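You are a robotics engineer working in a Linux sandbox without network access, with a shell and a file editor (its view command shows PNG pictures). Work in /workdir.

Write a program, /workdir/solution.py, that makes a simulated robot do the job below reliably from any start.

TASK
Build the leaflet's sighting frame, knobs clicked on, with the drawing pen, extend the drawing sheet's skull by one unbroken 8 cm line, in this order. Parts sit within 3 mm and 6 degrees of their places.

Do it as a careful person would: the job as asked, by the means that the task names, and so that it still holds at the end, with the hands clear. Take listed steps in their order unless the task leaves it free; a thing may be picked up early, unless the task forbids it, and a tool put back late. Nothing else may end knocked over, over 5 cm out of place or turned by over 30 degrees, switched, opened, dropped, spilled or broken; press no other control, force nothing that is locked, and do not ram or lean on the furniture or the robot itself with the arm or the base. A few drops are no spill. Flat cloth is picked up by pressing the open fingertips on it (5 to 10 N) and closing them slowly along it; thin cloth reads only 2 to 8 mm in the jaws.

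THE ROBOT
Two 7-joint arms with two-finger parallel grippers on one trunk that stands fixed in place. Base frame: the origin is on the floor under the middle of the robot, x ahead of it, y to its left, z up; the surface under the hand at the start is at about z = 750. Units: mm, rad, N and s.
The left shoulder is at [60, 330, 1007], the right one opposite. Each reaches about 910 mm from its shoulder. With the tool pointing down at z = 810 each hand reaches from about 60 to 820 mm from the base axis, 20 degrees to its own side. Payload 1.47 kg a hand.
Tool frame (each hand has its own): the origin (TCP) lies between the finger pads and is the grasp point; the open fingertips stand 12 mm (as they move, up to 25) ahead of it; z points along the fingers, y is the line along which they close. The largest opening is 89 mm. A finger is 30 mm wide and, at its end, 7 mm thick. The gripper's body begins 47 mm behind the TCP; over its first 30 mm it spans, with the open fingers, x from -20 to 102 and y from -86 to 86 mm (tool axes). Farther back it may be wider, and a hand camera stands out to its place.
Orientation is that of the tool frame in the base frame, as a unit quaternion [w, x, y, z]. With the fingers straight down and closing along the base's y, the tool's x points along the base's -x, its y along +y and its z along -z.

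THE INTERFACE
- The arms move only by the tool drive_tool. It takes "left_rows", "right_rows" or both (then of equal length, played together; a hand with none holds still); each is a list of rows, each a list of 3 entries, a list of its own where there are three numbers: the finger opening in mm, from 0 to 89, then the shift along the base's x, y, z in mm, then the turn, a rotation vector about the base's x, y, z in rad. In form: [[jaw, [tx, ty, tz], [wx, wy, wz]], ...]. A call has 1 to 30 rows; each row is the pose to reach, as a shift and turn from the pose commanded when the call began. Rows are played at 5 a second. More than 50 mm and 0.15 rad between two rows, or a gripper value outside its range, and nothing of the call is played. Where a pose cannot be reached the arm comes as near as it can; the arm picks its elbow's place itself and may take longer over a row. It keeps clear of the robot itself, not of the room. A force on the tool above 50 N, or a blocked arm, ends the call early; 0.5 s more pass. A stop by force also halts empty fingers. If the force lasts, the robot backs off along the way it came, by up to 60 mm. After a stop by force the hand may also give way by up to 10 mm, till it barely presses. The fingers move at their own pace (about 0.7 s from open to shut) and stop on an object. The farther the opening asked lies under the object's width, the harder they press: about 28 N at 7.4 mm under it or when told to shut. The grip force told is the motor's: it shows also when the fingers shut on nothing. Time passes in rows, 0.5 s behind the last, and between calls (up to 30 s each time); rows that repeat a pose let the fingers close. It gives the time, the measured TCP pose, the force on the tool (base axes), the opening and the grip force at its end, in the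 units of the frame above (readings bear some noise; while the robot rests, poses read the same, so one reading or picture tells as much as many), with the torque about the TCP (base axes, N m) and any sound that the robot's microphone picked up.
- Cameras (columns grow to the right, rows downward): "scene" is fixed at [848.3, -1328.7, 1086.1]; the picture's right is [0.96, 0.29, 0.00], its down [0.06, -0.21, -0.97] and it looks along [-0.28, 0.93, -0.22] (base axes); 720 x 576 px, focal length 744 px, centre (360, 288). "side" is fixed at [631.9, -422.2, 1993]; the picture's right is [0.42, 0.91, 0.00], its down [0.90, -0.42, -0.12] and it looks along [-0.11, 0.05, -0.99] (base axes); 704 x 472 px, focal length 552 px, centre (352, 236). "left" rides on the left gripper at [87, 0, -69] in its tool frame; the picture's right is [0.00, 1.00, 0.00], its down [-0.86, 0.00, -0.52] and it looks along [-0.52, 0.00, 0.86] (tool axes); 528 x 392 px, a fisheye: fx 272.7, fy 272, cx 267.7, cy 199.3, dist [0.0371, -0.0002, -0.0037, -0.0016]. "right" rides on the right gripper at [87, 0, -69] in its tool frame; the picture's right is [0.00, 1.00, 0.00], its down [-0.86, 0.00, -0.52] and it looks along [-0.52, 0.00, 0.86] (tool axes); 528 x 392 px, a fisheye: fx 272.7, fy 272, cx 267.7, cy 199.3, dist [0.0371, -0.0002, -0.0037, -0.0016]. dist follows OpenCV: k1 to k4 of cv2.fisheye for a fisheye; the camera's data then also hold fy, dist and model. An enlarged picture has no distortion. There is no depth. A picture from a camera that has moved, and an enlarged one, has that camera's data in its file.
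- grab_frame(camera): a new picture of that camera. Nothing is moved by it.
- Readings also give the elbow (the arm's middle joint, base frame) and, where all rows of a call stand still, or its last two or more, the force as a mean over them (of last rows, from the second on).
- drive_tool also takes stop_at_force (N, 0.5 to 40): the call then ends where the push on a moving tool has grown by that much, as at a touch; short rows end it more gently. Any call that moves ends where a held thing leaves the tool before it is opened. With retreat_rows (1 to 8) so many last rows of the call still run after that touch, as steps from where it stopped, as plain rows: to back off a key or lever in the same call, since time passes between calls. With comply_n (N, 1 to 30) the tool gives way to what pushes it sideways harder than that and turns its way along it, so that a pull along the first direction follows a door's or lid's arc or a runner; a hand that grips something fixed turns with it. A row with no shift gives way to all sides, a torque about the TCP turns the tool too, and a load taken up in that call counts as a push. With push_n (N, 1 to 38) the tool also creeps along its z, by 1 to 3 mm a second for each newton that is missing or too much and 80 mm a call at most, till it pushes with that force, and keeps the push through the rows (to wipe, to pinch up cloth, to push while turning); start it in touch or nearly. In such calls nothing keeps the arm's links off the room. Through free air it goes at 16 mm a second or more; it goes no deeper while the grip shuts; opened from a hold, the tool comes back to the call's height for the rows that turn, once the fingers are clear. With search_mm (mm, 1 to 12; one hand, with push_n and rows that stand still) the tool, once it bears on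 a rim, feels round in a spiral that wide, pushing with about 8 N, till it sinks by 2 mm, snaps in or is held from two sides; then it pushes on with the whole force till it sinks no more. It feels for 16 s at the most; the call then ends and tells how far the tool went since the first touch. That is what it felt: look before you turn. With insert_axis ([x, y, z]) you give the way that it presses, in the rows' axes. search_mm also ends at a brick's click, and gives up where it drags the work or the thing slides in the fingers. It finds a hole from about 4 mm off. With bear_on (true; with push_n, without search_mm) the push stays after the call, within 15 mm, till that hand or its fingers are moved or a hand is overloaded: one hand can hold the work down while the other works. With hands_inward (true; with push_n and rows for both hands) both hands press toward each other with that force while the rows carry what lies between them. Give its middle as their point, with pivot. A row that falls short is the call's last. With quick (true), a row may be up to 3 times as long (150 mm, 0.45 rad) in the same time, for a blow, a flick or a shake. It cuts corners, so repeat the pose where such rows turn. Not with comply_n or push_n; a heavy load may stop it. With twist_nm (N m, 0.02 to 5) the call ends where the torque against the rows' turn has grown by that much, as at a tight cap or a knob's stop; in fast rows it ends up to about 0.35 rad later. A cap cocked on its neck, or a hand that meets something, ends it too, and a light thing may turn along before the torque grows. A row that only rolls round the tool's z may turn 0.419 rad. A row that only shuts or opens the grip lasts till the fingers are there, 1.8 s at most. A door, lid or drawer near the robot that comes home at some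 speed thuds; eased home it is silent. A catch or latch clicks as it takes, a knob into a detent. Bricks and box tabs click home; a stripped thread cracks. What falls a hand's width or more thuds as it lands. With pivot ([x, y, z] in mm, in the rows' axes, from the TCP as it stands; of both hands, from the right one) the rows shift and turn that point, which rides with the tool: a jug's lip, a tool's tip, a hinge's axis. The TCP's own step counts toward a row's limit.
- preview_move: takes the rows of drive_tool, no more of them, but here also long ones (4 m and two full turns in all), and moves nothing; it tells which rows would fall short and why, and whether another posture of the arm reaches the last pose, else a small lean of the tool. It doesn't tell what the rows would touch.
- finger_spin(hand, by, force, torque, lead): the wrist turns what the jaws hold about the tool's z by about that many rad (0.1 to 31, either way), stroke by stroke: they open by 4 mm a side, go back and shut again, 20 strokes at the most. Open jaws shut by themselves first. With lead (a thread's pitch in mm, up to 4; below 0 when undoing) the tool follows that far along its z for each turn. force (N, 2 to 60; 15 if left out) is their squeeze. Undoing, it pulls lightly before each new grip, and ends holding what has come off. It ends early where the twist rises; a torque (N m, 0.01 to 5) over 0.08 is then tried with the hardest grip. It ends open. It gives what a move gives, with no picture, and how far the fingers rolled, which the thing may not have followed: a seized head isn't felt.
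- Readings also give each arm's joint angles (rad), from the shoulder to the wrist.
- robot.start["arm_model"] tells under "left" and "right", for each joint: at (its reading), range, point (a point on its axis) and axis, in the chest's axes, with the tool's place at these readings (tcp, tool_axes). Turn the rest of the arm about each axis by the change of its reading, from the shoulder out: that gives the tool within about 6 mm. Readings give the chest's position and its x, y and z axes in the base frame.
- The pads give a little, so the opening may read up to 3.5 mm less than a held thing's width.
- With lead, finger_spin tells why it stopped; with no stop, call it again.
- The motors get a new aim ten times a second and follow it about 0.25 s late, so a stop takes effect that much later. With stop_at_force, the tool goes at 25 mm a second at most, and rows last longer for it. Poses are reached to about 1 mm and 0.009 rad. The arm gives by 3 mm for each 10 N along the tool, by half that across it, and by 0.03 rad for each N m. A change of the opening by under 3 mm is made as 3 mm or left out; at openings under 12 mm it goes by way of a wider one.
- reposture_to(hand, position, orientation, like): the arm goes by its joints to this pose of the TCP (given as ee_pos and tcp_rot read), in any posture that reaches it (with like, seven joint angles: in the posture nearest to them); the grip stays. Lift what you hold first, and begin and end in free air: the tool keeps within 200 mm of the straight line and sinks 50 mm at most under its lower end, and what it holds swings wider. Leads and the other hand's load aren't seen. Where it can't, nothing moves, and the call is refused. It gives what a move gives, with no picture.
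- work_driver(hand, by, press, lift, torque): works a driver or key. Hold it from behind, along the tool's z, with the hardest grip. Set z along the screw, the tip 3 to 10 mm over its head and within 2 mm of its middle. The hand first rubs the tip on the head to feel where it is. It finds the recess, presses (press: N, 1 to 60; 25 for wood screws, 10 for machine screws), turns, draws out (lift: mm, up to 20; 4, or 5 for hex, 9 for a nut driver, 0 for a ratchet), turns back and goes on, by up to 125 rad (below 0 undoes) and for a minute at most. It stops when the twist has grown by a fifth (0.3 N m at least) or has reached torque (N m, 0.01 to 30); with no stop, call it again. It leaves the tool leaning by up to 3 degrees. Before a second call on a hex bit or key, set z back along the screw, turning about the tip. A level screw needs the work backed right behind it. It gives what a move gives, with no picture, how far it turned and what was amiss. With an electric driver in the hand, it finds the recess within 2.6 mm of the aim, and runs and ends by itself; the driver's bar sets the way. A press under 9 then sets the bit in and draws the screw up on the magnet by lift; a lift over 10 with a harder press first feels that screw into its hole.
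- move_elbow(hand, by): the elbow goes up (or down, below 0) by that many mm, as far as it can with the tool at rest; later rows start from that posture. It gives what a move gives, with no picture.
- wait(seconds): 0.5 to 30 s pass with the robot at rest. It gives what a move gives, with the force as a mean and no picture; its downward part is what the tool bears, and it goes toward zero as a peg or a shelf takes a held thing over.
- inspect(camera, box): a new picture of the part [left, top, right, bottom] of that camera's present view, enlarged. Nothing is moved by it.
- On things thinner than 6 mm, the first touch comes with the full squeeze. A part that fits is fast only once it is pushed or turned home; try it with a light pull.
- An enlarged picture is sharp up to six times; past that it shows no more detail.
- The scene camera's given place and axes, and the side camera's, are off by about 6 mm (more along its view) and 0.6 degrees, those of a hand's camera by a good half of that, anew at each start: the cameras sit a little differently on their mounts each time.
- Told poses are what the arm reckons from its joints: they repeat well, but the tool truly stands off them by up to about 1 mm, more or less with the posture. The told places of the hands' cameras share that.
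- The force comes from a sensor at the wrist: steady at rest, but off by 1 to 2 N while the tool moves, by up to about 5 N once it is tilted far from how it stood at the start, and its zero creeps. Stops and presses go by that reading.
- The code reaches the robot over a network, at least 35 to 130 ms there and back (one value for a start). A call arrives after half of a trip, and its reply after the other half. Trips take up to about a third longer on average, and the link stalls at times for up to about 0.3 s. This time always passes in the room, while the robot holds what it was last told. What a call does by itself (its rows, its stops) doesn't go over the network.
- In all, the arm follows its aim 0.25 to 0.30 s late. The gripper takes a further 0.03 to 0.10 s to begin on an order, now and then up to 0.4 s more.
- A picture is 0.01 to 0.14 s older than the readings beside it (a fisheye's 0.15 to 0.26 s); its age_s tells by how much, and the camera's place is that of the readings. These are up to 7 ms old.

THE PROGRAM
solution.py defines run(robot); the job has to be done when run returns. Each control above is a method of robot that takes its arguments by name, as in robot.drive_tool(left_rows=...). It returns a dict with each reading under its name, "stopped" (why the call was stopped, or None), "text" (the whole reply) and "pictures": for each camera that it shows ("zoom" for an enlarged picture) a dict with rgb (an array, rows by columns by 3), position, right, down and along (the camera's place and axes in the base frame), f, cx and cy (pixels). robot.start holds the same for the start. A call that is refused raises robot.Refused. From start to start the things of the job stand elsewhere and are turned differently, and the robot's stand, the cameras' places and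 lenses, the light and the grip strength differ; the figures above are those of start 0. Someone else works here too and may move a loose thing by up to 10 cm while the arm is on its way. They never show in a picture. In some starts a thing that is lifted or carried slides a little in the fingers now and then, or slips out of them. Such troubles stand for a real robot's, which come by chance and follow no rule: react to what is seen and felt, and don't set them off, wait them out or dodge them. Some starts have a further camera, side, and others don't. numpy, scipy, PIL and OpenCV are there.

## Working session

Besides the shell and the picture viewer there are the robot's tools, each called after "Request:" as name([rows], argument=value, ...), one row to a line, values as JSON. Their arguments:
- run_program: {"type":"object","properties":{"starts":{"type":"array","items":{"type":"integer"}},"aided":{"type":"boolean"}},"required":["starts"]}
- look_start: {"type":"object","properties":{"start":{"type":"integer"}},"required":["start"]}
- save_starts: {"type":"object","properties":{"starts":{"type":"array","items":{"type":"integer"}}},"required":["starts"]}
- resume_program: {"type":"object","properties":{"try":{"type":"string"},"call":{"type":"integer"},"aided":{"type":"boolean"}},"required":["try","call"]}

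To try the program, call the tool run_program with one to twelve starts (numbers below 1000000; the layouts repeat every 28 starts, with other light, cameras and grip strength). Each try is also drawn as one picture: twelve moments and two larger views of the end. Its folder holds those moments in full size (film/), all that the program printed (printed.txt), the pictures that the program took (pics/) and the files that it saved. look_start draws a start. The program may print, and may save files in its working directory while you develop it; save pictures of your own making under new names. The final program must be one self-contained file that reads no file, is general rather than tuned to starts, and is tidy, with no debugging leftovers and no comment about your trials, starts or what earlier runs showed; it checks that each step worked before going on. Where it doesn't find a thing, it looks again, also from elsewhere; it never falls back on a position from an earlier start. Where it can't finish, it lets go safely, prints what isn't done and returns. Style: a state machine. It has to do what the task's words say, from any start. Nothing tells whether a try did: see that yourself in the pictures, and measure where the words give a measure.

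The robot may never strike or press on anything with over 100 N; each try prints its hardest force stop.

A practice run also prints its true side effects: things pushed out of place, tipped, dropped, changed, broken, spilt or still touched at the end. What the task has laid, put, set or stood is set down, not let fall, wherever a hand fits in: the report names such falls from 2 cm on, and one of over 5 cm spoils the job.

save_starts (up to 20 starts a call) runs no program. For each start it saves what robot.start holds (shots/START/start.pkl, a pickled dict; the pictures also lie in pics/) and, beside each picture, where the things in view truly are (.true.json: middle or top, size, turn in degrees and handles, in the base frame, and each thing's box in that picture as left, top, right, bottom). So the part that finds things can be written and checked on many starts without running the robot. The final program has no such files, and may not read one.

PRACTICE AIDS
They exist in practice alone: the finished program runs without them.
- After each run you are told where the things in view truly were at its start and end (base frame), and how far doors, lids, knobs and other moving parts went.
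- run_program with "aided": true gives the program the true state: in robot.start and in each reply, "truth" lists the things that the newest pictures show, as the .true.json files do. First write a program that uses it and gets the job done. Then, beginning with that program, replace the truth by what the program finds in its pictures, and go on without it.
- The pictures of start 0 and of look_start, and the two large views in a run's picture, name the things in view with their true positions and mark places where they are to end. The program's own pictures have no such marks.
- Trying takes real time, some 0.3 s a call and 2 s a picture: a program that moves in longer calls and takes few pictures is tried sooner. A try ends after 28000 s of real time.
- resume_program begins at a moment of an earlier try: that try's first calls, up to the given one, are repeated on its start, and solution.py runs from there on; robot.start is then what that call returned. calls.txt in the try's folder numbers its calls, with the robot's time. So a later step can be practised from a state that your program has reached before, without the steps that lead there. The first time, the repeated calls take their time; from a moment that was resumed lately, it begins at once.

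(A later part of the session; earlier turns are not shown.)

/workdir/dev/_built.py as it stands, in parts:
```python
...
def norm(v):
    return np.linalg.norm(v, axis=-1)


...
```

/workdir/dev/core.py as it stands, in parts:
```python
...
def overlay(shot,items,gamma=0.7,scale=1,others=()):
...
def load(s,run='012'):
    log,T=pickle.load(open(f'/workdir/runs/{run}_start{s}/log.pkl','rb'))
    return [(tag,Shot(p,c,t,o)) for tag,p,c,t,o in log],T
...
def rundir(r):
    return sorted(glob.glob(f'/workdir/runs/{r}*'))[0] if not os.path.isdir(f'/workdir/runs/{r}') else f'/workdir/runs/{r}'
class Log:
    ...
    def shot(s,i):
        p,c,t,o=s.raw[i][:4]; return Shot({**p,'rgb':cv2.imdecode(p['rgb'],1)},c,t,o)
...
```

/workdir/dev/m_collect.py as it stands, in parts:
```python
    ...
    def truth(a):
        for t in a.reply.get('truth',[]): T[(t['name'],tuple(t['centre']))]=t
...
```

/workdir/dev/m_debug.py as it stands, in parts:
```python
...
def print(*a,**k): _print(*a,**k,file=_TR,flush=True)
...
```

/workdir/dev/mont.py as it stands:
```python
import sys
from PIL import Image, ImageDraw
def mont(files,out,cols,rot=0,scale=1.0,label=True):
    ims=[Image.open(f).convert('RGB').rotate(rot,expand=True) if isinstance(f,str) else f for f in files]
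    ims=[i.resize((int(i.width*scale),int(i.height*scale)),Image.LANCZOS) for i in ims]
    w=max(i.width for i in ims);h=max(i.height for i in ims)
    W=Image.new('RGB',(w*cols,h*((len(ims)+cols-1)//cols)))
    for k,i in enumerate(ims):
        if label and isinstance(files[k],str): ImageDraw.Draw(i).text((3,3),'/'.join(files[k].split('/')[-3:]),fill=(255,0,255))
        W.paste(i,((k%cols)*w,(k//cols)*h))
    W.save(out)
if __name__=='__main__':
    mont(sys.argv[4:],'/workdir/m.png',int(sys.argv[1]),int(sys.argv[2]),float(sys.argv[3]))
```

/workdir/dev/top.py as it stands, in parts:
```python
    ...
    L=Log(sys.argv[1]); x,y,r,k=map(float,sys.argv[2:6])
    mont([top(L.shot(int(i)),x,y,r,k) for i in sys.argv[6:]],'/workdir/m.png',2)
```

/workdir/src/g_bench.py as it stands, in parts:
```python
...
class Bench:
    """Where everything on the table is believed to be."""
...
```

Request:
run_program(starts=[14,15,16,17,18,19,20,21,22,23,24,25], aided=true)

```text
start 14: the program ran to its end; ended at 549 s after 341 calls; force stops 0; side effects: none; picture: runs/027_start14/film.png
truly, at the start (base frame, mm): frame base middle [442.0, -142.0, 761.0], turned -23.0 degrees; grooved post middle [481.0, 177.0, 836.0], turned -97.0 degrees; grooved post middle [471.0, 102.0, 836.0], turned -97.0 degrees; bottom rail middle [364.0, 337.0, 778.0], turned -97.0 degrees; grid pane middle [496.0, 316.0, 806.0], turned -97.0 degrees; top rail middle [428.0, 319.0, 780.0], turned -97.0 degrees; sight rod middle [414.0, 170.0, 790.0], turned -97.0 degrees; sight sleeve middle [406.0, 105.0, 788.0], turned -97.0 degrees; peep sight middle [331.0, 230.0, 792.0], turned -97.0 degrees; post knob middle [339.0, 169.0, 778.0], turned -97.0 degrees; post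 knob middle [331.0, 110.0, 778.0], turned -97.0 degrees; drawing pen middle [747.0, 75.0, 756.0], turned -173.0 degrees; drawing sheet middle [750.0, -54.0, 750.0], its own corners [[602.0, 151.0, 750.0], [600.0, -260.0, 758.0], [898.0, -260.0, 754.0], [898.0, 160.0, 754.0]], 100% lying open; frame board middle [408.0, 241.0, 764.0], turned -97.0 degrees; brown wrapping paper middle [724.0, 403.0, 752.0], its own corners [[603.0, 515.0, 750.0], [658.0, 291.0, 752.0], [850.0, 279.0, 753.0], [790.0, 584.0, 756.0]], 100% lying open; pen cap middle [740.0, 134.0, 758.0], turned -173.0 degrees
truly, at the end (base frame, mm): frame base middle [442.0, -142.0, 761.0], turned -23.0 degrees; grooved post middle [535.0, -129.0, 836.0], turned -23.0 degrees; grooved post middle [387.0, -66.0, 836.0], turned -23.0 degrees; bottom rail middle [618.0, 143.0, 757.0], turned 127.0 degrees; grid pane middle [716.0, 96.0, 759.0], turned -88.0 degrees; top rail middle [480.0, 230.0, 773.0], turned -125.0 degrees; sight rod middle [410.0, 162.0, 797.0], turned -58.0 degrees; sight sleeve middle [383.0, 92.0, 777.0], turned -61.0 degrees; peep sight middle [446.0, 27.0, 758.0], turned 10.0 degrees; post knob middle [306.0, 130.0, 777.0], turned -68.0 degrees; post knob middle [528.0, -71.0, 759.0], turned -36.0 degrees; drawing pen middle [830.0, 110.0, 756.0], turned -149.0 degrees; drawing sheet middle [750.0, -54.0, 750.0], its own corners [[602.0, 151.0, 750.0], [600.0, -260.0, 758.0], [899.0, -260.0, 754.0], [898.0, 160.0, 754.0]], 100% lying open
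SUMMARY seated 11 calls 341 events ['drop', '96:the bottom rail slipped out of the fingers', 'drop', '116:the grid pane slipped out of the fingers', 'drop', '136:the top rail slipped out of the fingers', 'drop', '177:the knob slipped out of the fingers', 'drop', '231:the knob slipped out of the fingers', 'drop', '258:the sight rod slipped out of the fingers', '290:the sight sleeve is not where it was', 'drop', '320:the peep sight slipped out of the fingers']

start 15: the program ran to its end; ended at 341 s after 243 calls; force stops 0; side effects: none; picture: runs/027_start15/film.png
truly, at the start (base frame, mm): frame base middle [449.0, -226.0, 761.0], turned -80.0 degrees; grooved post middle [500.0, 38.0, 836.0], turned -88.0 degrees; grooved post middle [503.0, -37.0, 836.0], turned -88.0 degrees; bottom rail middle [361.0, 178.0, 778.0], turned -88.0 degrees; grid pane middle [494.0, 177.0, 806.0], turned -88.0 degrees; top rail middle [426.0, 170.0, 780.0], turned -88.0 degrees; sight rod middle [436.0, 20.0, 790.0], turned -88.0 degrees; sight sleeve middle [438.0, -45.0, 788.0], turned -88.0 degrees; peep sight middle [344.0, 68.0, 792.0], turned -88.0 degrees; post knob middle [361.0, 8.0, 778.0], turned -88.0 degrees; post knob middle [363.0, -52.0, 778.0], turned -88.0 degrees; drawing pen middle [747.0, -25.0, 756.0], turned -173.0 degrees; drawing sheet middle [750.0, -154.0, 750.0], its own corners [[602.0, 51.0, 750.0], [600.0, -360.0, 758.0], [898.0, -360.0, 754.0], [898.0, 60.0, 754.0]], 100% lying open; frame board middle [419.0, 90.0, 764.0], turned -88.0 degrees; frame leaflet middle [423.0, -586.0, 883.0], turned -95.0 degrees
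truly, at the end (base frame, mm): frame base middle [449.0, -226.0, 761.0], turned -80.0 degrees; grooved post middle [507.0, -299.0, 836.0], turned -80.0 degrees; grooved post middle [482.0, -139.0, 836.0], turned 100.0 degrees; bottom rail middle [481.0, -12.0, 778.0], turned -85.0 degrees; grid pane middle [505.0, -228.0, 823.0], turned -71.0 degrees; top rail middle [468.0, 91.0, 788.0], turned -88.0 degrees; sight rod middle [403.0, -18.0, 773.0], turned -34.0 degrees; sight sleeve middle [431.0, -135.0, 792.0], turned -73.0 degrees; peep sight middle [453.0, -240.0, 780.0], turned 137.0 degrees; post knob middle [318.0, -22.0, 777.0], turned -55.0 degrees; post knob middle [435.0, -208.0, 781.0], turned 176.0 degrees; drawing pen middle [747.0, -25.0, 756.0], turned -173.0 degrees; drawing sheet middle [750.0, -154.0, 750.0], its own corners [[602.0, 51.0, 750.0], [600.0, -360.0, 758.0], [898.0, -360.0, 754.0], [898.0, 60.0, 754.0]], 100% lying open; frame leaflet middle [423.0, -586.0, 883.0], turned -95.0 degrees
SUMMARY seated 11 calls 243 events ['drop', '86:the bottom rail slipped out of the fingers', 'drop', '108:the grid pane slipped out of the fingers', 'drop', '129:the top rail slipped out of the fingers', 'drop', '147:the knob slipped out of the fingers', 'drop', '165:the knob slipped out of the fingers', 'drop', '184:the sight rod slipped out of the fingers', 'drop', '202:the sight sleeve slipped out of the fingers', 'drop', '227:the peep sight slipped out of the fingers']

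start 16: the program ran to its end; ended at 396 s after 277 calls; force stops 0; side effects: none; picture: runs/027_start16/film.png
truly, at the start (base frame, mm): frame base middle [443.0, -290.0, 761.0], turned 6.0 degrees; grooved post middle [470.0, 57.0, 836.0], turned -90.0 degrees; grooved post middle [471.0, -18.0, 836.0], turned -90.0 degrees; bottom rail middle [335.0, 201.0, 778.0], turned -90.0 degrees; grid pane middle [468.0, 197.0, 806.0], turned -90.0 degrees; top rail middle [400.0, 191.0, 780.0], turned -90.0 degrees; sight rod middle [406.0, 41.0, 790.0], turned -90.0 degrees; sight sleeve middle [279.0, -142.0, 770.0], turned -175.0 degrees; peep sight middle [315.0, 91.0, 792.0], turned -90.0 degrees; post knob middle [331.0, 31.0, 778.0], turned -90.0 degrees; post knob middle [326.0, -135.0, 760.0], turned -112.0 degrees; drawing pen middle [742.0, -10.0, 756.0], turned -177.0 degrees; drawing sheet middle [750.0, -154.0, 750.0], its own corners [[602.0, 51.0, 750.0], [600.0, -359.0, 758.0], [898.0, -360.0, 754.0], [898.0, 60.0, 754.0]], 100% lying open; frame board middle [390.0, 111.0, 764.0], turned -90.0 degrees; frame leaflet middle [422.0, -616.0, 883.0], turned -91.0 degrees; graphite pencil middle [716.0, -423.0, 754.0], turned -2.0 degrees
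truly, at the end (base frame, mm): frame base middle [443.0, -290.0, 761.0], turned 6.0 degrees; grooved post middle [518.0, -234.0, 836.0], turned -174.0 degrees; grooved post middle [359.0, -249.0, 836.0], turned 6.0 degrees; bottom rail middle [494.0, -15.0, 775.0], turned -175.0 degrees; grid pane middle [456.0, -186.0, 768.0], turned -96.0 degrees; top rail middle [489.0, 27.0, 778.0], turned -170.0 degrees; sight rod middle [397.0, 39.0, 773.0], turned 113.0 degrees; sight sleeve middle [324.0, -193.0, 759.0], turned -153.0 degrees; peep sight middle [439.0, -74.0, 770.0], turned -162.0 degrees; post knob middle [291.0, -1.0, 777.0], turned -23.0 degrees; post knob middle [409.0, -9.0, 778.0], turned -126.0 degrees; drawing pen middle [742.0, -10.0, 756.0], turned -177.0 degrees; drawing sheet middle [750.0, -154.0, 750.0], its own corners [[602.0, 51.0, 750.0], [600.0, -359.0, 758.0], [898.0, -360.0, 754.0], [898.0, 60.0, 754.0]], 100% lying open; frame leaflet middle [422.0, -616.0, 883.0], turned -91.0 degrees
SUMMARY seated 11 calls 277 events ['drop', '97:the bottom rail slipped out of the fingers', 'drop', '124:the grid pane slipped out of the fingers', 'drop', '153:the top rail slipped out of the fingers', 'drop', '173:the knob slipped out of the fingers', 'drop', '191:the knob slipped out of the fingers', 'drop', '217:the sight rod slipped out of the fingers', 'drop', '238:the sight sleeve slipped out of the fingers', 'drop', '262:the peep sight slipped out of the fingers']

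start 17: the program ran to its end; ended at 376 s after 263 calls; force stops 0; side effects: none; picture: runs/027_start17/film.png
truly, at the start (base frame, mm): frame base middle [397.0, -297.0, 761.0], turned -82.0 degrees; grooved post middle [500.0, -10.0, 836.0], turned -91.0 degrees; grooved post middle [498.0, -85.0, 836.0], turned -91.0 degrees; bottom rail middle [369.0, 138.0, 778.0], turned -91.0 degrees; grid pane middle [502.0, 130.0, 806.0], turned -91.0 degrees; top rail middle [433.0, 127.0, 780.0], turned -91.0 degrees; sight rod middle [435.0, -23.0, 790.0], turned -91.0 degrees; sight sleeve middle [433.0, -88.0, 788.0], turned -91.0 degrees; peep sight middle [346.0, 29.0, 792.0], turned -91.0 degrees; post knob middle [360.0, -32.0, 778.0], turned -91.0 degrees; post knob middle [358.0, -92.0, 778.0], turned -91.0 degrees; drawing pen middle [747.0, -75.0, 756.0], turned -173.0 degrees; drawing sheet middle [750.0, -204.0, 750.0], its own corners [[602.0, 1.0, 750.0], [600.0, -410.0, 758.0], [898.0, -410.0, 754.0], [898.0, 10.0, 754.0]], 100% lying open; frame board middle [421.0, 47.0, 764.0], turned -91.0 degrees
truly, at the end (base frame, mm): frame base middle [397.0, -297.0, 761.0], turned -82.0 degrees; grooved post middle [455.0, -369.0, 836.0], turned -82.0 degrees; grooved post middle [431.0, -215.0, 837.0], turned 98.0 degrees; bottom rail middle [484.0, -69.0, 775.0], turned -77.0 degrees; grid pane middle [443.0, -185.0, 823.0], turned -92.0 degrees; top rail middle [526.0, -21.0, 773.0], turned -79.0 degrees; sight rod middle [435.0, -24.0, 790.0], turned -63.0 degrees; sight sleeve middle [421.0, -102.0, 777.0], turned 21.0 degrees; peep sight middle [346.0, -303.0, 796.0], turned -82.0 degrees; post knob middle [360.0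, -32.0, 778.0], turned -60.0 degrees; post knob middle [378.0, -117.0, 777.0], turned -43.0 degrees; drawing pen middle [747.0, -75.0, 756.0], turned -173.0 degrees; drawing sheet middle [750.0, -204.0, 750.0], its own corners [[602.0, 1.0, 750.0], [600.0, -410.0, 758.0], [898.0, -410.0, 754.0], [898.0, 10.0, 754.0]], 100% lying open; frame leaflet middle [433.0, -663.0, 883.0], turned -90.0 degrees
SUMMARY seated 11 calls 263 events ['drop', '89:the bottom rail slipped out of the fingers', 'drop', '112:the grid pane slipped out of the fingers', 'drop', '139:the top rail slipped out of the fingers', 'drop', '160:the knob slipped out of the fingers', 'drop', '180:the knob slipped out of the fingers', 'drop', '199:the sight rod slipped out of the fingers', 'drop', '218:the sight sleeve slipped out of the fingers', 'drop', '245:the peep sight slipped out of the fingers']

start 18: the program ran to its end; ended at 481 s after 320 calls; force stops 0; side effects: sf knob1 on the floor; picture: runs/027_start18/film.png
truly, at the start (base frame, mm): frame base middle [429.0, -227.0, 761.0], turned -175.0 degrees; grooved post middle [442.0, 76.0, 836.0], turned -102.0 degrees; grooved post middle [427.0, 3.0, 836.0], turned -102.0 degrees; bottom rail middle [339.0, 246.0, 778.0], turned -102.0 degrees; grid pane middle [469.0, 214.0, 806.0], turned -102.0 degrees; top rail middle [401.0, 223.0, 780.0], turned -102.0 degrees; sight rod middle [375.0, 75.0, 790.0], turned -102.0 degrees; sight sleeve middle [298.0, -196.0, 770.0], turned 173.0 degrees; peep sight middle [297.0, 142.0, 792.0], turned -102.0 degrees; post knob middle [300.0, 81.0, 778.0], turned -102.0 degrees; post knob middle [288.0, 22.0, 778.0], turned -102.0 degrees; drawing pen middle [695.0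, 49.0, 756.0], turned -179.0 degrees; drawing sheet middle [700.0, -104.0, 750.0], its own corners [[552.0, 101.0, 750.0], [550.0, -310.0, 758.0], [848.0, -310.0, 754.0], [848.0, 110.0, 754.0]], 100% lying open; frame board middle [375.0, 147.0, 764.0], turned -102.0 degrees; pen cap middle [694.0, 108.0, 758.0], turned -179.0 degrees; brown wrapping paper middle [674.0, 353.0, 752.0], its own corners [[553.0, 465.0, 750.0], [608.0, 241.0, 752.0], [800.0, 229.0, 753.0], [740.0, 534.0, 756.0]], 100% lying open
truly, at the end (base frame, mm): frame base middle [429.0, -227.0, 761.0], turned -175.0 degrees; grooved post middle [353.0, -281.0, 836.0], turned 4.0 degrees; grooved post middle [514.0, -272.0, 836.0], turned -175.0 degrees; bottom rail middle [494.0, -42.0, 767.0], turned -58.0 degrees; grid pane middle [463.0, -269.0, 822.0], turned -151.0 degrees; top rail middle [565.0, -76.0, 760.0], turned -86.0 degrees; sight rod middle [375.0, 75.0, 790.0], turned -132.0 degrees; sight sleeve middle [350.0, -191.0, 792.0], turned -162.0 degrees; peep sight middle [425.0, -175.0, 796.0], turned -175.0 degrees; post knob middle [186.0, 32.0, 56.0], turned -110.0 degrees; post knob middle [200.0, -177.0, 9.0], turned 180.0 degrees; drawing pen middle [695.0, 49.0, 756.0], turned -179.0 degrees; drawing sheet middle [700.0, -104.0, 750.0], its own corners [[552.0, 101.0, 750.0], [550.0, -310.0, 758.0], [849.0, -310.0, 754.0], [848.0, 110.0, 754.0]], 100% lying open; frame leaflet middle [364.0, -570.0, 883.0], turned -92.0 degrees
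SUMMARY seated 11 calls 320 events ['drop', '84:the bottom rail slipped out of the fingers', 'drop', '115:the grid pane slipped out of the fingers', 'drop', '140:the top rail slipped out of the fingers', 'drop', '160:the knob slipped out of the fingers', 'drop', '181:the knob slipped out of the fingers', 'drop', '216:the sight rod slipped out of the fingers', 'drop', '255:the sight sleeve slipped out of the fingers', 'drop']

start 19: the program ran to its end; ended at 537 s after 336 calls; force stops 0; side effects: none; picture: runs/027_start19/film.png
truly, at the start (base frame, mm): frame base middle [419.0, -177.0, 761.0], turned -78.0 degrees; grooved post middle [450.0, 121.0, 836.0], turned -98.0 degrees; grooved post middle [439.0, 47.0, 836.0], turned -98.0 degrees; bottom rail middle [337.0, 284.0, 778.0], turned -98.0 degrees; grid pane middle [468.0, 260.0, 806.0], turned -98.0 degrees; top rail middle [400.0, 265.0, 780.0], turned -98.0 degrees; sight rod middle [383.0, 115.0, 790.0], turned -98.0 degrees; sight sleeve middle [246.0, -93.0, 770.0], turned -156.0 degrees; peep sight middle [301.0, 178.0, 792.0], turned -98.0 degrees; post knob middle [308.0, 116.0, 778.0], turned -98.0 degrees; post knob middle [325.0, -82.0, 760.0], turned -97.0 degrees; drawing pen middle [697.0, 25.0, 756.0], turned -173.0 degrees; drawing sheet middle [700.0, -104.0, 750.0], its own corners [[552.0, 101.0, 750.0], [550.0, -310.0, 758.0], [848.0, -310.0, 754.0], [848.0, 110.0, 754.0]], 100% lying open; frame board middle [378.0, 187.0, 764.0], turned -98.0 degrees; brown wrapping paper middle [674.0, 353.0, 752.0], its own corners [[553.0, 465.0, 750.0], [608.0, 241.0, 752.0], [800.0, 229.0, 753.0], [740.0, 534.0, 756.0]], 100% lying open; pen cap middle [690.0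, 84.0, 758.0], turned -173.0 degrees
truly, at the end (base frame, mm): frame base middle [419.0, -177.0, 761.0], turned -78.0 degrees; grooved post middle [441.0, 45.0, 777.0], turned -175.0 degrees; grooved post middle [450.0, -89.0, 836.0], turned -78.0 degrees; bottom rail middle [336.0, 286.0, 778.0], turned -100.0 degrees; grid pane middle [615.0, 149.0, 752.0], turned -115.0 degrees; top rail middle [513.0, 86.0, 779.0], turned -165.0 degrees; sight rod middle [237.0, -313.0, 755.0], turned -112.0 degrees; sight sleeve middle [272.0, -119.0, 770.0], turned -160.0 degrees; peep sight middle [399.0, 54.0, 776.0], turned -111.0 degrees; post knob middle [312.0, 66.0, 777.0], turned -12.0 degrees; post knob middle [291.0, -102.0, 759.0], turned -141.0 degrees; drawing pen middle [697.0, 25.0, 756.0], turned -173.0 degrees; drawing sheet middle [700.0, -104.0, 750.0], its own corners [[552.0, 101.0, 750.0], [550.0, -310.0, 758.0], [848.0, -310.0, 754.0], [848.0, 110.0, 754.0]], 100% lying open; frame leaflet middle [345.0, -560.0, 883.0], turned -91.0 degrees
SUMMARY seated 11 calls 336 events ['53:the post slipped out of the fingers', '99:the bottom rail slipped out of the fingers', 'drop', '131:the grid pane slipped out of the fingers', 'drop', '153:the top rail slipped out of the fingers', 'drop', '190:the knob slipped out of the fingers', 'drop', '208:the knob slipped out of the fingers', 'drop', '230:the sight rod slipped out of the fingers', 'drop', '272:the sight sleeve slipped out of the fingers', 'drop', '321:the peep sight slipped out of the fingers']

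start 20: the program ran to its end; ended at 411 s after 274 calls; force stops 0; side effects: sf knob1 on the floor; picture: runs/027_start20/film.png
truly, at the start (base frame, mm): frame base middle [424.0, -238.0, 761.0], turned 11.0 degrees; grooved post middle [436.0, 23.0, 836.0], turned -85.0 degrees; grooved post middle [442.0, -51.0, 836.0], turned -85.0 degrees; bottom rail middle [288.0, 156.0, 778.0], turned -85.0 degrees; grid pane middle [421.0, 163.0, 806.0], turned -85.0 degrees; top rail middle [354.0, 152.0, 780.0], turned -85.0 degrees; sight rod middle [372.0, 3.0, 790.0], turned -85.0 degrees; sight sleeve middle [378.0, -62.0, 788.0], turned -85.0 degrees; peep sight middle [278.0, 45.0, 792.0], turned -85.0 degrees; post knob middle [298.0, -14.0, 778.0], turned -85.0 degrees; post knob middle [241.0, -149.0, 760.0], turned 120.0 degrees; drawing pen middle [697.0, -25.0, 756.0], turned -173.0 degrees; drawing sheet middle [700.0, -154.0, 750.0], its own corners [[552.0, 51.0, 750.0], [550.0, -360.0, 758.0], [848.0, -360.0, 754.0], [848.0, 60.0, 754.0]], 100% lying open; frame board middle [351.0, 71.0, 764.0], turned -85.0 degrees; graphite pencil middle [666.0, -423.0, 754.0], turned -2.0 degrees; dip pen middle [665.0, -477.0, 754.0], turned 95.0 degrees
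truly, at the end (base frame, mm): frame base middle [424.0, -238.0, 761.0], turned 11.0 degrees; grooved post middle [493.0, -176.0, 836.0], turned -169.0 degrees; grooved post middle [336.0, -207.0, 836.0], turned 11.0 degrees; bottom rail middle [289.0, 98.0, 778.0], turned -133.0 degrees; grid pane middle [488.0, -110.0, 772.0], turned -179.0 degrees; top rail middle [359.0, 151.0, 780.0], turned -85.0 degrees; sight rod middle [424.0, -390.0, 755.0], turned -17.0 degrees; sight sleeve middle [382.0, -90.0, 777.0], turned -171.0 degrees; peep sight middle [354.0, -133.0, 758.0], turned -73.0 degrees; post knob middle [305.0, -26.0, 778.0], turned -57.0 degrees; post knob middle [819.0, 530.0, 9.0], turned -74.0 degrees; drawing pen middle [700.0, -24.0, 756.0], turned -174.0 degrees; drawing sheet middle [702.0, -153.0, 750.0], its own corners [[558.0, 54.0, 750.0], [550.0, -357.0, 758.0], [848.0, -362.0, 754.0], [854.0, 58.0, 754.0]], 100% lying open; frame leaflet middle [363.0, -642.0, 883.0], turned -90.0 degrees
SUMMARY seated 11 calls 274 events ['drop', '98:the bottom rail slipped out of the fingers', 'drop', '120:the grid pane slipped out of the fingers', '149:the fingers met something beside the top rail', 'drop', '163:the knob slipped out of the fingers', 'drop', '185:the knob slipped out of the fingers', 'drop', '205:the sight rod slipped out of the fingers', 'drop', '231:the sight sleeve slipped out of the fingers', 'drop', '252:the peep sight slipped out of the fingers']

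start 21: the program ran to its end; ended at 475 s after 302 calls; force stops 0; side effects: none; picture: runs/027_start21/film.png
truly, at the start (base frame, mm): frame base middle [355.0, -258.0, 761.0], turned -54.0 degrees; grooved post middle [453.0, 38.0, 836.0], turned -80.0 degrees; grooved post middle [466.0, -36.0, 836.0], turned -80.0 degrees; bottom rail middle [296.0, 158.0, 778.0], turned -80.0 degrees; grid pane middle [428.0, 176.0, 806.0], turned -80.0 degrees; top rail middle [362.0, 159.0, 780.0], turned -80.0 degrees; sight rod middle [392.0, 12.0, 790.0], turned -80.0 degrees; sight sleeve middle [403.0, -52.0, 788.0], turned -80.0 degrees; peep sight middle [295.0, 47.0, 792.0], turned -80.0 degrees; post knob middle [320.0, -10.0, 778.0], turned -80.0 degrees; post knob middle [330.0, -69.0, 778.0], turned -80.0 degrees; drawing pen middle [693.0, -71.0, 756.0], turned -178.0 degrees; drawing sheet middle [700.0, -204.0, 750.0], its own corners [[552.0, 1.0, 750.0], [550.0, -410.0, 758.0], [848.0, -410.0, 754.0], [848.0, 10.0, 754.0]], 100% lying open; frame board middle [365.0, 79.0, 764.0], turned -80.0 degrees; pen cap middle [691.0, -12.0, 758.0], turned -178.0 degrees; brown wrapping paper middle [674.0, 253.0, 752.0], its own corners [[553.0, 365.0, 750.0], [608.0, 141.0, 752.0], [800.0, 129.0, 753.0], [740.0, 434.0, 756.0]], 100% lying open
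truly, at the end (base frame, mm): frame base middle [355.0, -259.0, 761.0], turned -54.0 degrees; grooved post middle [441.0, -295.0, 836.0], turned -54.0 degrees; grooved post middle [347.0, -165.0, 836.0], turned 126.0 degrees; bottom rail middle [469.0, -84.0, 775.0], turned -54.0 degrees; grid pane middle [471.0, -227.0, 766.0], turned -43.0 degrees; top rail middle [443.0, 19.0, 778.0], turned -62.0 degrees; sight rod middle [392.0, 12.0, 790.0], turned -21.0 degrees; sight sleeve middle [294.0, -125.0, 759.0], turned -80.0 degrees; peep sight middle [295.0, 46.0, 792.0], turned -82.0 degrees; post knob middle [319.0, -11.0, 778.0], turned -53.0 degrees; post knob middle [398.0, -161.0, 760.0], turned -176.0 degrees; drawing pen middle [695.0, -72.0, 756.0], turned -176.0 degrees; drawing sheet middle [709.0, -204.0, 750.0], its own corners [[552.0, -6.0, 750.0], [569.0, -417.0, 758.0], [867.0, -403.0, 754.0], [847.0, 16.0, 754.0]], 100% lying open; frame leaflet middle [356.0, -698.0, 883.0], turned -88.0 degrees
SUMMARY seated 11 calls 302 events ['drop', '92:the bottom rail slipped out of the fingers', 'drop', '116:the grid pane slipped out of the fingers', 'drop', '137:the top rail slipped out of the fingers', 'drop', '157:the knob slipped out of the fingers', 'drop', '183:the knob slipped out of the fingers', 'drop', '210:the sight rod slipped out of the fingers', 'drop', '248:the sight sleeve slipped out of the fingers', '284:the peep sight slipped out of the fingers']

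start 22: the program ran to its end; ended at 481 s after 311 calls; force stops 0; side effects: none; picture: runs/027_start22/film.png
truly, at the start (base frame, mm): frame base middle [351.0, -230.0, 761.0], turned 157.0 degrees; grooved post middle [467.0, 70.0, 836.0], turned -79.0 degrees; grooved post middle [482.0, -3.0, 836.0], turned -79.0 degrees; bottom rail middle [306.0, 186.0, 778.0], turned -79.0 degrees; grid pane middle [437.0, 207.0, 806.0], turned -79.0 degrees; top rail middle [371.0, 189.0, 780.0], turned -79.0 degrees; sight rod middle [406.0, 43.0, 790.0], turned -79.0 degrees; sight sleeve middle [419.0, -21.0, 788.0], turned -79.0 degrees; peep sight middle [308.0, 74.0, 792.0], turned -79.0 degrees; post knob middle [335.0, 18.0, 778.0], turned -79.0 degrees; post knob middle [347.0, -41.0, 778.0], turned -79.0 degrees; drawing pen middle [697.0, -25.0, 756.0], turned -173.0 degrees; drawing sheet middle [700.0, -154.0, 750.0], its own corners [[552.0, 51.0, 750.0], [550.0, -360.0, 758.0], [848.0, -360.0, 754.0], [848.0, 60.0, 754.0]], 100% lying open; frame board middle [377.0, 108.0, 764.0], turned -79.0 degrees; pen cap middle [690.0, 34.0, 758.0], turned -173.0 degrees; brown wrapping paper middle [674.0, 303.0, 752.0], its own corners [[553.0, 415.0, 750.0], [608.0, 191.0, 752.0], [800.0, 179.0, 753.0], [740.0, 484.0, 756.0]], 100% lying open
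truly, at the end (base frame, mm): frame base middle [351.0, -231.0, 761.0], turned 157.0 degrees; grooved post middle [258.0, -242.0, 836.0], turned 157.0 degrees; grooved post middle [403.0, -310.0, 836.0], turned -23.0 degrees; bottom rail middle [415.0, -105.0, 772.0], turned -60.0 degrees; grid pane middle [419.0, -300.0, 824.0], turned -22.0 degrees; top rail middle [466.0, -72.0, 778.0], turned -11.0 degrees; sight rod middle [420.0, 55.0, 773.0], turned -44.0 degrees; sight sleeve middle [390.0, -23.0, 777.0], turned -87.0 degrees; peep sight middle [388.0, -114.0, 758.0], turned -38.0 degrees; post knob middle [361.0, 62.0, 777.0], turned -43.0 degrees; post knob middle [273.0, -222.0, 782.0], turned -23.0 degrees; drawing pen middle [697.0, -25.0, 756.0], turned -173.0 degrees; drawing sheet middle [700.0, -154.0, 750.0], its own corners [[552.0, 51.0, 750.0], [550.0, -360.0, 758.0], [848.0, -360.0, 754.0], [848.0, 60.0, 754.0]], 100% lying open; frame leaflet middle [376.0, -629.0, 883.0], turned -86.0 degrees
SUMMARY seated 11 calls 311 events ['drop', '119:the bottom rail slipped out of the fingers', 'drop', '143:the grid pane slipped out of the fingers', 'drop', '179:the top rail slipped out of the fingers', 'drop', '199:the knob slipped out of the fingers', 'drop', '235:the knob slipped out of the fingers', 'drop', '271:the sight rod slipped out of the fingers', '280:the sight sleeve is not where it was', 'drop', '294:the peep sight slipped out of the fingers']

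start 23: the program ran to its end; ended at 359 s after 233 calls; force stops 0; side effects: none; picture: runs/027_start23/film.png
truly, at the start (base frame, mm): frame base middle [365.0, -233.0, 761.0], turned -86.0 degrees; grooved post middle [435.0, 64.0, 836.0], turned -91.0 degrees; grooved post middle [434.0, -11.0, 836.0], turned -91.0 degrees; bottom rail middle [301.0, 211.0, 778.0], turned -91.0 degrees; grid pane middle [434.0, 205.0, 806.0], turned -91.0 degrees; top rail middle [366.0, 200.0, 780.0], turned -91.0 degrees; sight rod middle [370.0, 50.0, 790.0], turned -91.0 degrees; sight sleeve middle [369.0, -15.0, 788.0], turned -91.0 degrees; peep sight middle [280.0, 101.0, 792.0], turned -91.0 degrees; post knob middle [295.0, 41.0, 778.0], turned -91.0 degrees; post knob middle [294.0, -19.0, 778.0], turned -91.0 degrees; drawing pen middle [697.0, -25.0, 756.0], turned -173.0 degrees; drawing sheet middle [700.0, -154.0, 750.0], its own corners [[552.0, 51.0, 750.0], [550.0, -360.0, 758.0], [848.0, -360.0, 754.0], [848.0, 60.0, 754.0]], 100% lying open; frame board middle [355.0, 120.0, 764.0], turned -91.0 degrees; pen cap middle [690.0, 34.0, 758.0], turned -173.0 degrees; brown wrapping paper middle [674.0, 303.0, 752.0], its own corners [[553.0, 415.0, 750.0], [608.0, 191.0, 752.0], [800.0, 179.0, 753.0], [740.0, 484.0, 756.0]], 100% lying open
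truly, at the end (base frame, mm): frame base middle [365.0, -233.0, 761.0], turned -86.0 degrees; grooved post middle [419.0, -309.0, 836.0], turned -86.0 degrees; grooved post middle [407.0, -150.0, 836.0], turned 94.0 degrees; bottom rail middle [363.0, 0.0, 778.0], turned -139.0 degrees; grid pane middle [549.0, -29.0, 761.0], turned -165.0 degrees; top rail middle [400.0, 128.0, 773.0], turned -154.0 degrees; sight rod middle [312.0, 47.0, 773.0], turned 146.0 degrees; sight sleeve middle [378.0, -44.0, 777.0], turned -174.0 degrees; peep sight middle [280.0, 102.0, 792.0], turned -95.0 degrees; post knob middle [288.0, 72.0, 778.0], turned 118.0 degrees; post knob middle [293.0, -18.0, 778.0], turned -90.0 degrees; drawing pen middle [699.0, -24.0, 756.0], turned -174.0 degrees; drawing sheet middle [700.0, -153.0, 750.0], its own corners [[555.0, 53.0, 750.0], [549.0, -357.0, 758.0], [848.0, -361.0, 754.0], [851.0, 59.0, 754.0]], 100% lying open; frame leaflet middle [360.0, -610.0, 883.0], turned -94.0 degrees
SUMMARY seated 11 calls 233 events ['drop', '88:the bottom rail slipped out of the fingers', 'drop', '110:the grid pane slipped out of the fingers', 'drop', '131:the top rail slipped out of the fingers', 'drop', '151:the knob slipped out of the fingers', '165:the fingers met something beside the knob', '176:the sight rod slipped out of the fingers', '203:the sight sleeve is not where it was', 'drop', '217:the peep sight slipped out of the fingers']

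start 24: the program ran to its end; ended at 457 s after 292 calls; force stops 0; side effects: none; picture: runs/027_start24/film.png
truly, at the start (base frame, mm): frame base middle [442.0, -188.0, 761.0], turned -87.0 degrees; grooved post middle [528.0, 81.0, 836.0], turned -92.0 degrees; grooved post middle [524.0, 6.0, 836.0], turned -92.0 degrees; bottom rail middle [399.0, 231.0, 778.0], turned -92.0 degrees; grid pane middle [531.0, 221.0, 806.0], turned -92.0 degrees; top rail middle [463.0, 219.0, 780.0], turned -92.0 degrees; sight rod middle [462.0, 69.0, 790.0], turned -92.0 degrees; sight sleeve middle [307.0, -221.0, 770.0], turned -68.0 degrees; peep sight middle [374.0, 122.0, 792.0], turned -92.0 degrees; post knob middle [387.0, 62.0, 778.0], turned -92.0 degrees; post knob middle [384.0, 2.0, 778.0], turned -92.0 degrees; drawing pen middle [745.0, -24.0, 756.0], turned -179.0 degrees; drawing sheet middle [750.0, -154.0, 750.0], its own corners [[602.0, 51.0, 750.0], [600.0, -360.0, 758.0], [898.0, -360.0, 754.0], [898.0, 60.0, 754.0]], 100% lying open; frame board middle [450.0, 139.0, 764.0], turned -92.0 degrees; pen cap middle [744.0, 35.0, 758.0], turned -179.0 degrees; brown wrapping paper middle [724.0, 303.0, 752.0], its own corners [[603.0, 415.0, 750.0], [658.0, 191.0, 752.0], [850.0, 179.0, 753.0], [790.0, 484.0, 756.0]], 100% lying open
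truly, at the end (base frame, mm): frame base middle [442.0, -188.0, 761.0], turned -87.0 degrees; grooved post middle [494.0, -267.0, 836.0], turned -88.0 degrees; grooved post middle [486.0, -107.0, 836.0], turned 93.0 degrees; bottom rail middle [462.0, 95.0, 778.0], turned -151.0 degrees; grid pane middle [593.0, 38.0, 765.0], turned -149.0 degrees; top rail middle [542.0, 86.0, 779.0], turned -110.0 degrees; sight rod middle [427.0, 47.0, 773.0], turned -39.0 degrees; sight sleeve middle [373.0, -185.0, 781.0], turned -76.0 degrees; peep sight middle [458.0, -65.0, 758.0], turned 83.0 degrees; post knob middle [387.0, 62.0, 778.0], turned -65.0 degrees; post knob middle [420.0, -356.0, 763.0], turned -94.0 degrees; drawing pen middle [745.0, -24.0, 756.0], turned -179.0 degrees; drawing sheet middle [750.0, -154.0, 750.0], its own corners [[602.0, 51.0, 750.0], [600.0, -360.0, 758.0], [898.0, -360.0, 754.0], [898.0, 60.0, 754.0]], 100% lying open; frame leaflet middle [417.0, -564.0, 883.0], turned -92.0 degrees
SUMMARY seated 11 calls 292 events ['drop', '85:the bottom rail slipped out of the fingers', 'drop', '108:the grid pane slipped out of the fingers', 'drop', '128:the top rail slipped out of the fingers', 'drop', '149:the knob slipped out of the fingers', 'drop', '168:the knob slipped out of the fingers', 'drop', '191:the sight rod slipped out of the fingers', '226:the sight sleeve slipped out of the fingers', 'drop', '277:the peep sight slipped out of the fingers']

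start 25: the program ran to its end; ended at 468 s after 312 calls; force stops 0; side effects: none; picture: runs/027_start25/film.png
truly, at the start (base frame, mm): frame base middle [407.0, -253.0, 761.0], turned -80.0 degrees; grooved post middle [444.0, 31.0, 836.0], turned -98.0 degrees; grooved post middle [434.0, -43.0, 836.0], turned -98.0 degrees; bottom rail middle [330.0, 193.0, 778.0], turned -98.0 degrees; grid pane middle [462.0, 170.0, 806.0], turned -98.0 degrees; top rail middle [393.0, 174.0, 780.0], turned -98.0 degrees; sight rod middle [378.0, 25.0, 790.0], turned -98.0 degrees; sight sleeve middle [369.0, -39.0, 788.0], turned -98.0 degrees; peep sight middle [295.0, 87.0, 792.0], turned -98.0 degrees; post knob middle [302.0, 25.0, 778.0], turned -98.0 degrees; post knob middle [265.0, -144.0, 760.0], turned 6.0 degrees; drawing pen middle [697.0, -25.0, 756.0], turned -173.0 degrees; drawing sheet middle [700.0, -154.0, 750.0], its own corners [[552.0, 51.0, 750.0], [550.0, -360.0, 758.0], [848.0, -360.0, 754.0], [848.0, 60.0, 754.0]], 100% lying open; frame board middle [372.0, 96.0, 764.0], turned -98.0 degrees; graphite pencil middle [666.0, -423.0, 754.0], turned -2.0 degrees; dip pen middle [665.0, -477.0, 754.0], turned 95.0 degrees
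truly, at the end (base frame, mm): frame base middle [407.0, -253.0, 761.0], turned -80.0 degrees; grooved post middle [465.0, -324.0, 836.0], turned -80.0 degrees; grooved post middle [441.0, -165.0, 836.0], turned 100.0 degrees; bottom rail middle [462.0, -10.0, 778.0], turned -90.0 degrees; grid pane middle [464.0, -248.0, 823.0], turned -73.0 degrees; top rail middle [552.0, 10.0, 755.0], turned -104.0 degrees; sight rod middle [345.0, 17.0, 773.0], turned -77.0 degrees; sight sleeve middle [380.0, -160.0, 792.0], turned -70.0 degrees; peep sight middle [358.0, -258.0, 796.0], turned -81.0 degrees; post knob middle [302.0, 26.0, 778.0], turned -75.0 degrees; post knob middle [291.0, -199.0, 760.0], turned -71.0 degrees; drawing pen middle [697.0, -25.0, 756.0], turned -173.0 degrees; drawing sheet middle [700.0, -154.0, 750.0], its own corners [[552.0, 51.0, 750.0], [550.0, -360.0, 758.0], [848.0, -360.0, 754.0], [848.0, 60.0, 754.0]], 100% lying open; frame leaflet middle [359.0, -624.0, 883.0], turned -88.0 degrees
SUMMARY seated 11 calls 312 events ['drop', '99:the bottom rail slipped out of the fingers', 'drop', '121:the grid pane slipped out of the fingers', 'drop', '142:the top rail slipped out of the fingers', 'drop', '161:the knob slipped out of the fingers', 'drop', '180:the knob slipped out of the fingers', 'drop', '202:the sight rod slipped out of the fingers', 'drop', '238:the sight sleeve slipped out of the fingers', 'drop', '284:the peep sight slipped out of the fingers']
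```

```bash
cd /workdir; export OMP_NUM_THREADS=1 OPENBLAS_NUM_THREADS=1
cat > dev/ds.py <<'EOF'
exec(open('/workdir/dev/core.py').read())
def samples(starts=range(14,26),run='027'):
    for s in starts:
        r=f'{run}_start{s}'; L=Log(r)
        for rec in pickle.load(open(rundir(r)+'/rec.pkl','rb')):
            rec['run']=r; rec['s']=s; rec['L']=L
            yield rec
def shot_of(rec,k):
    i=rec['ids'].get(k); return None if i is None else rec['L'].shot(i)
NAMES=[p.name for p in Bench().parts]
EOF
python - <<'E'
exec(open('/workdir/dev/ds.py').read())
S=list(samples()); print(len(S))
for name in dict.fromkeys(NAMES):
    print(name,[ (r['s'],r['truth'] and (r['truth']['tilt'],round(r['truth']['centre'][2]),round(norm(np.subtract(r['truth']['centre'],r['near'])[:2])))) for r in S if NAMES[r['part']]==name])
def crop(r):
    sh=shot_of(r,'C') or shot_of(r,'A'); im=overlay(sh,[],.75,1).resize((190,190)); ImageDraw.Draw(im).text((2,2),f"{r['s']} {r['truth'] and r['truth']['tilt']}",fill=(255,0,255)); return im
S2=sorted([r for r in S if NAMES[r['part']] in('grid pane','bottom rail','top rail','post')],key=lambda r:r['part'])
mont([crop(r) for r in S2],'/workdir/m.png',8)
S2=sorted([r for r in S if NAMES[r['part']] not in('grid pane','bottom rail','top rail','post') and r['truth']],key=lambda r:r['part'])
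mont([crop(r).resize((150,150)) for r in S2],'/workdir/m1.png',10)
E
```

```text
92
post [(19, None)]
bottom rail [(14, None), (15, None), (16, None), (17, None), (18, None), (19, None), (20, None), (21, None), (22, None), (23, None), (24, None), (25, None)]
grid pane [(14, None), (15, None), (16, None), (17, None), (18, None), (19, None), (20, None), (21, None), (22, None), (23, None), (24, None), (25, None)]
top rail [(14, None), (15, None), (16, None), (17, None), (18, None), (19, None), (21, None), (22, None), (23, None), (24, None), (25, None)]
knob [(14, None), (14, None), (15, None), (15, None), (16, None), (16, None), (17, None), (17, None), (18, None), (18, None), (19, None), (19, None), (20, None), (20, None), (21, None), (21, None), (22, None), (22, None), (23, None), (24, None), (24, None), (25, None), (25, None)]
sight rod [(14, None), (15, None), (16, None), (17, None), (18, None), (19, None), (20, None), (21, None), (22, None), (23, None), (24, None), (25, None)]
sight sleeve [(15, None), (16, None), (17, None), (18, None), (19, None), (20, None), (21, None), (24, None), (25, None)]
peep sight [(14, None), (15, None), (16, None), (17, None), (18, None), (19, None), (20, None), (21, None), (22, None), (23, None), (24, None), (25, None)]
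drawing pen []Traceback (most recent call last):
  File "<stdin>", line 10, in <module>
  File "/workdir/dev/mont.py", line 6, in mont
    w=max(i.width for i in ims);h=max(i.height for i in ims)
ValueError: max() iterable argument is empty
```

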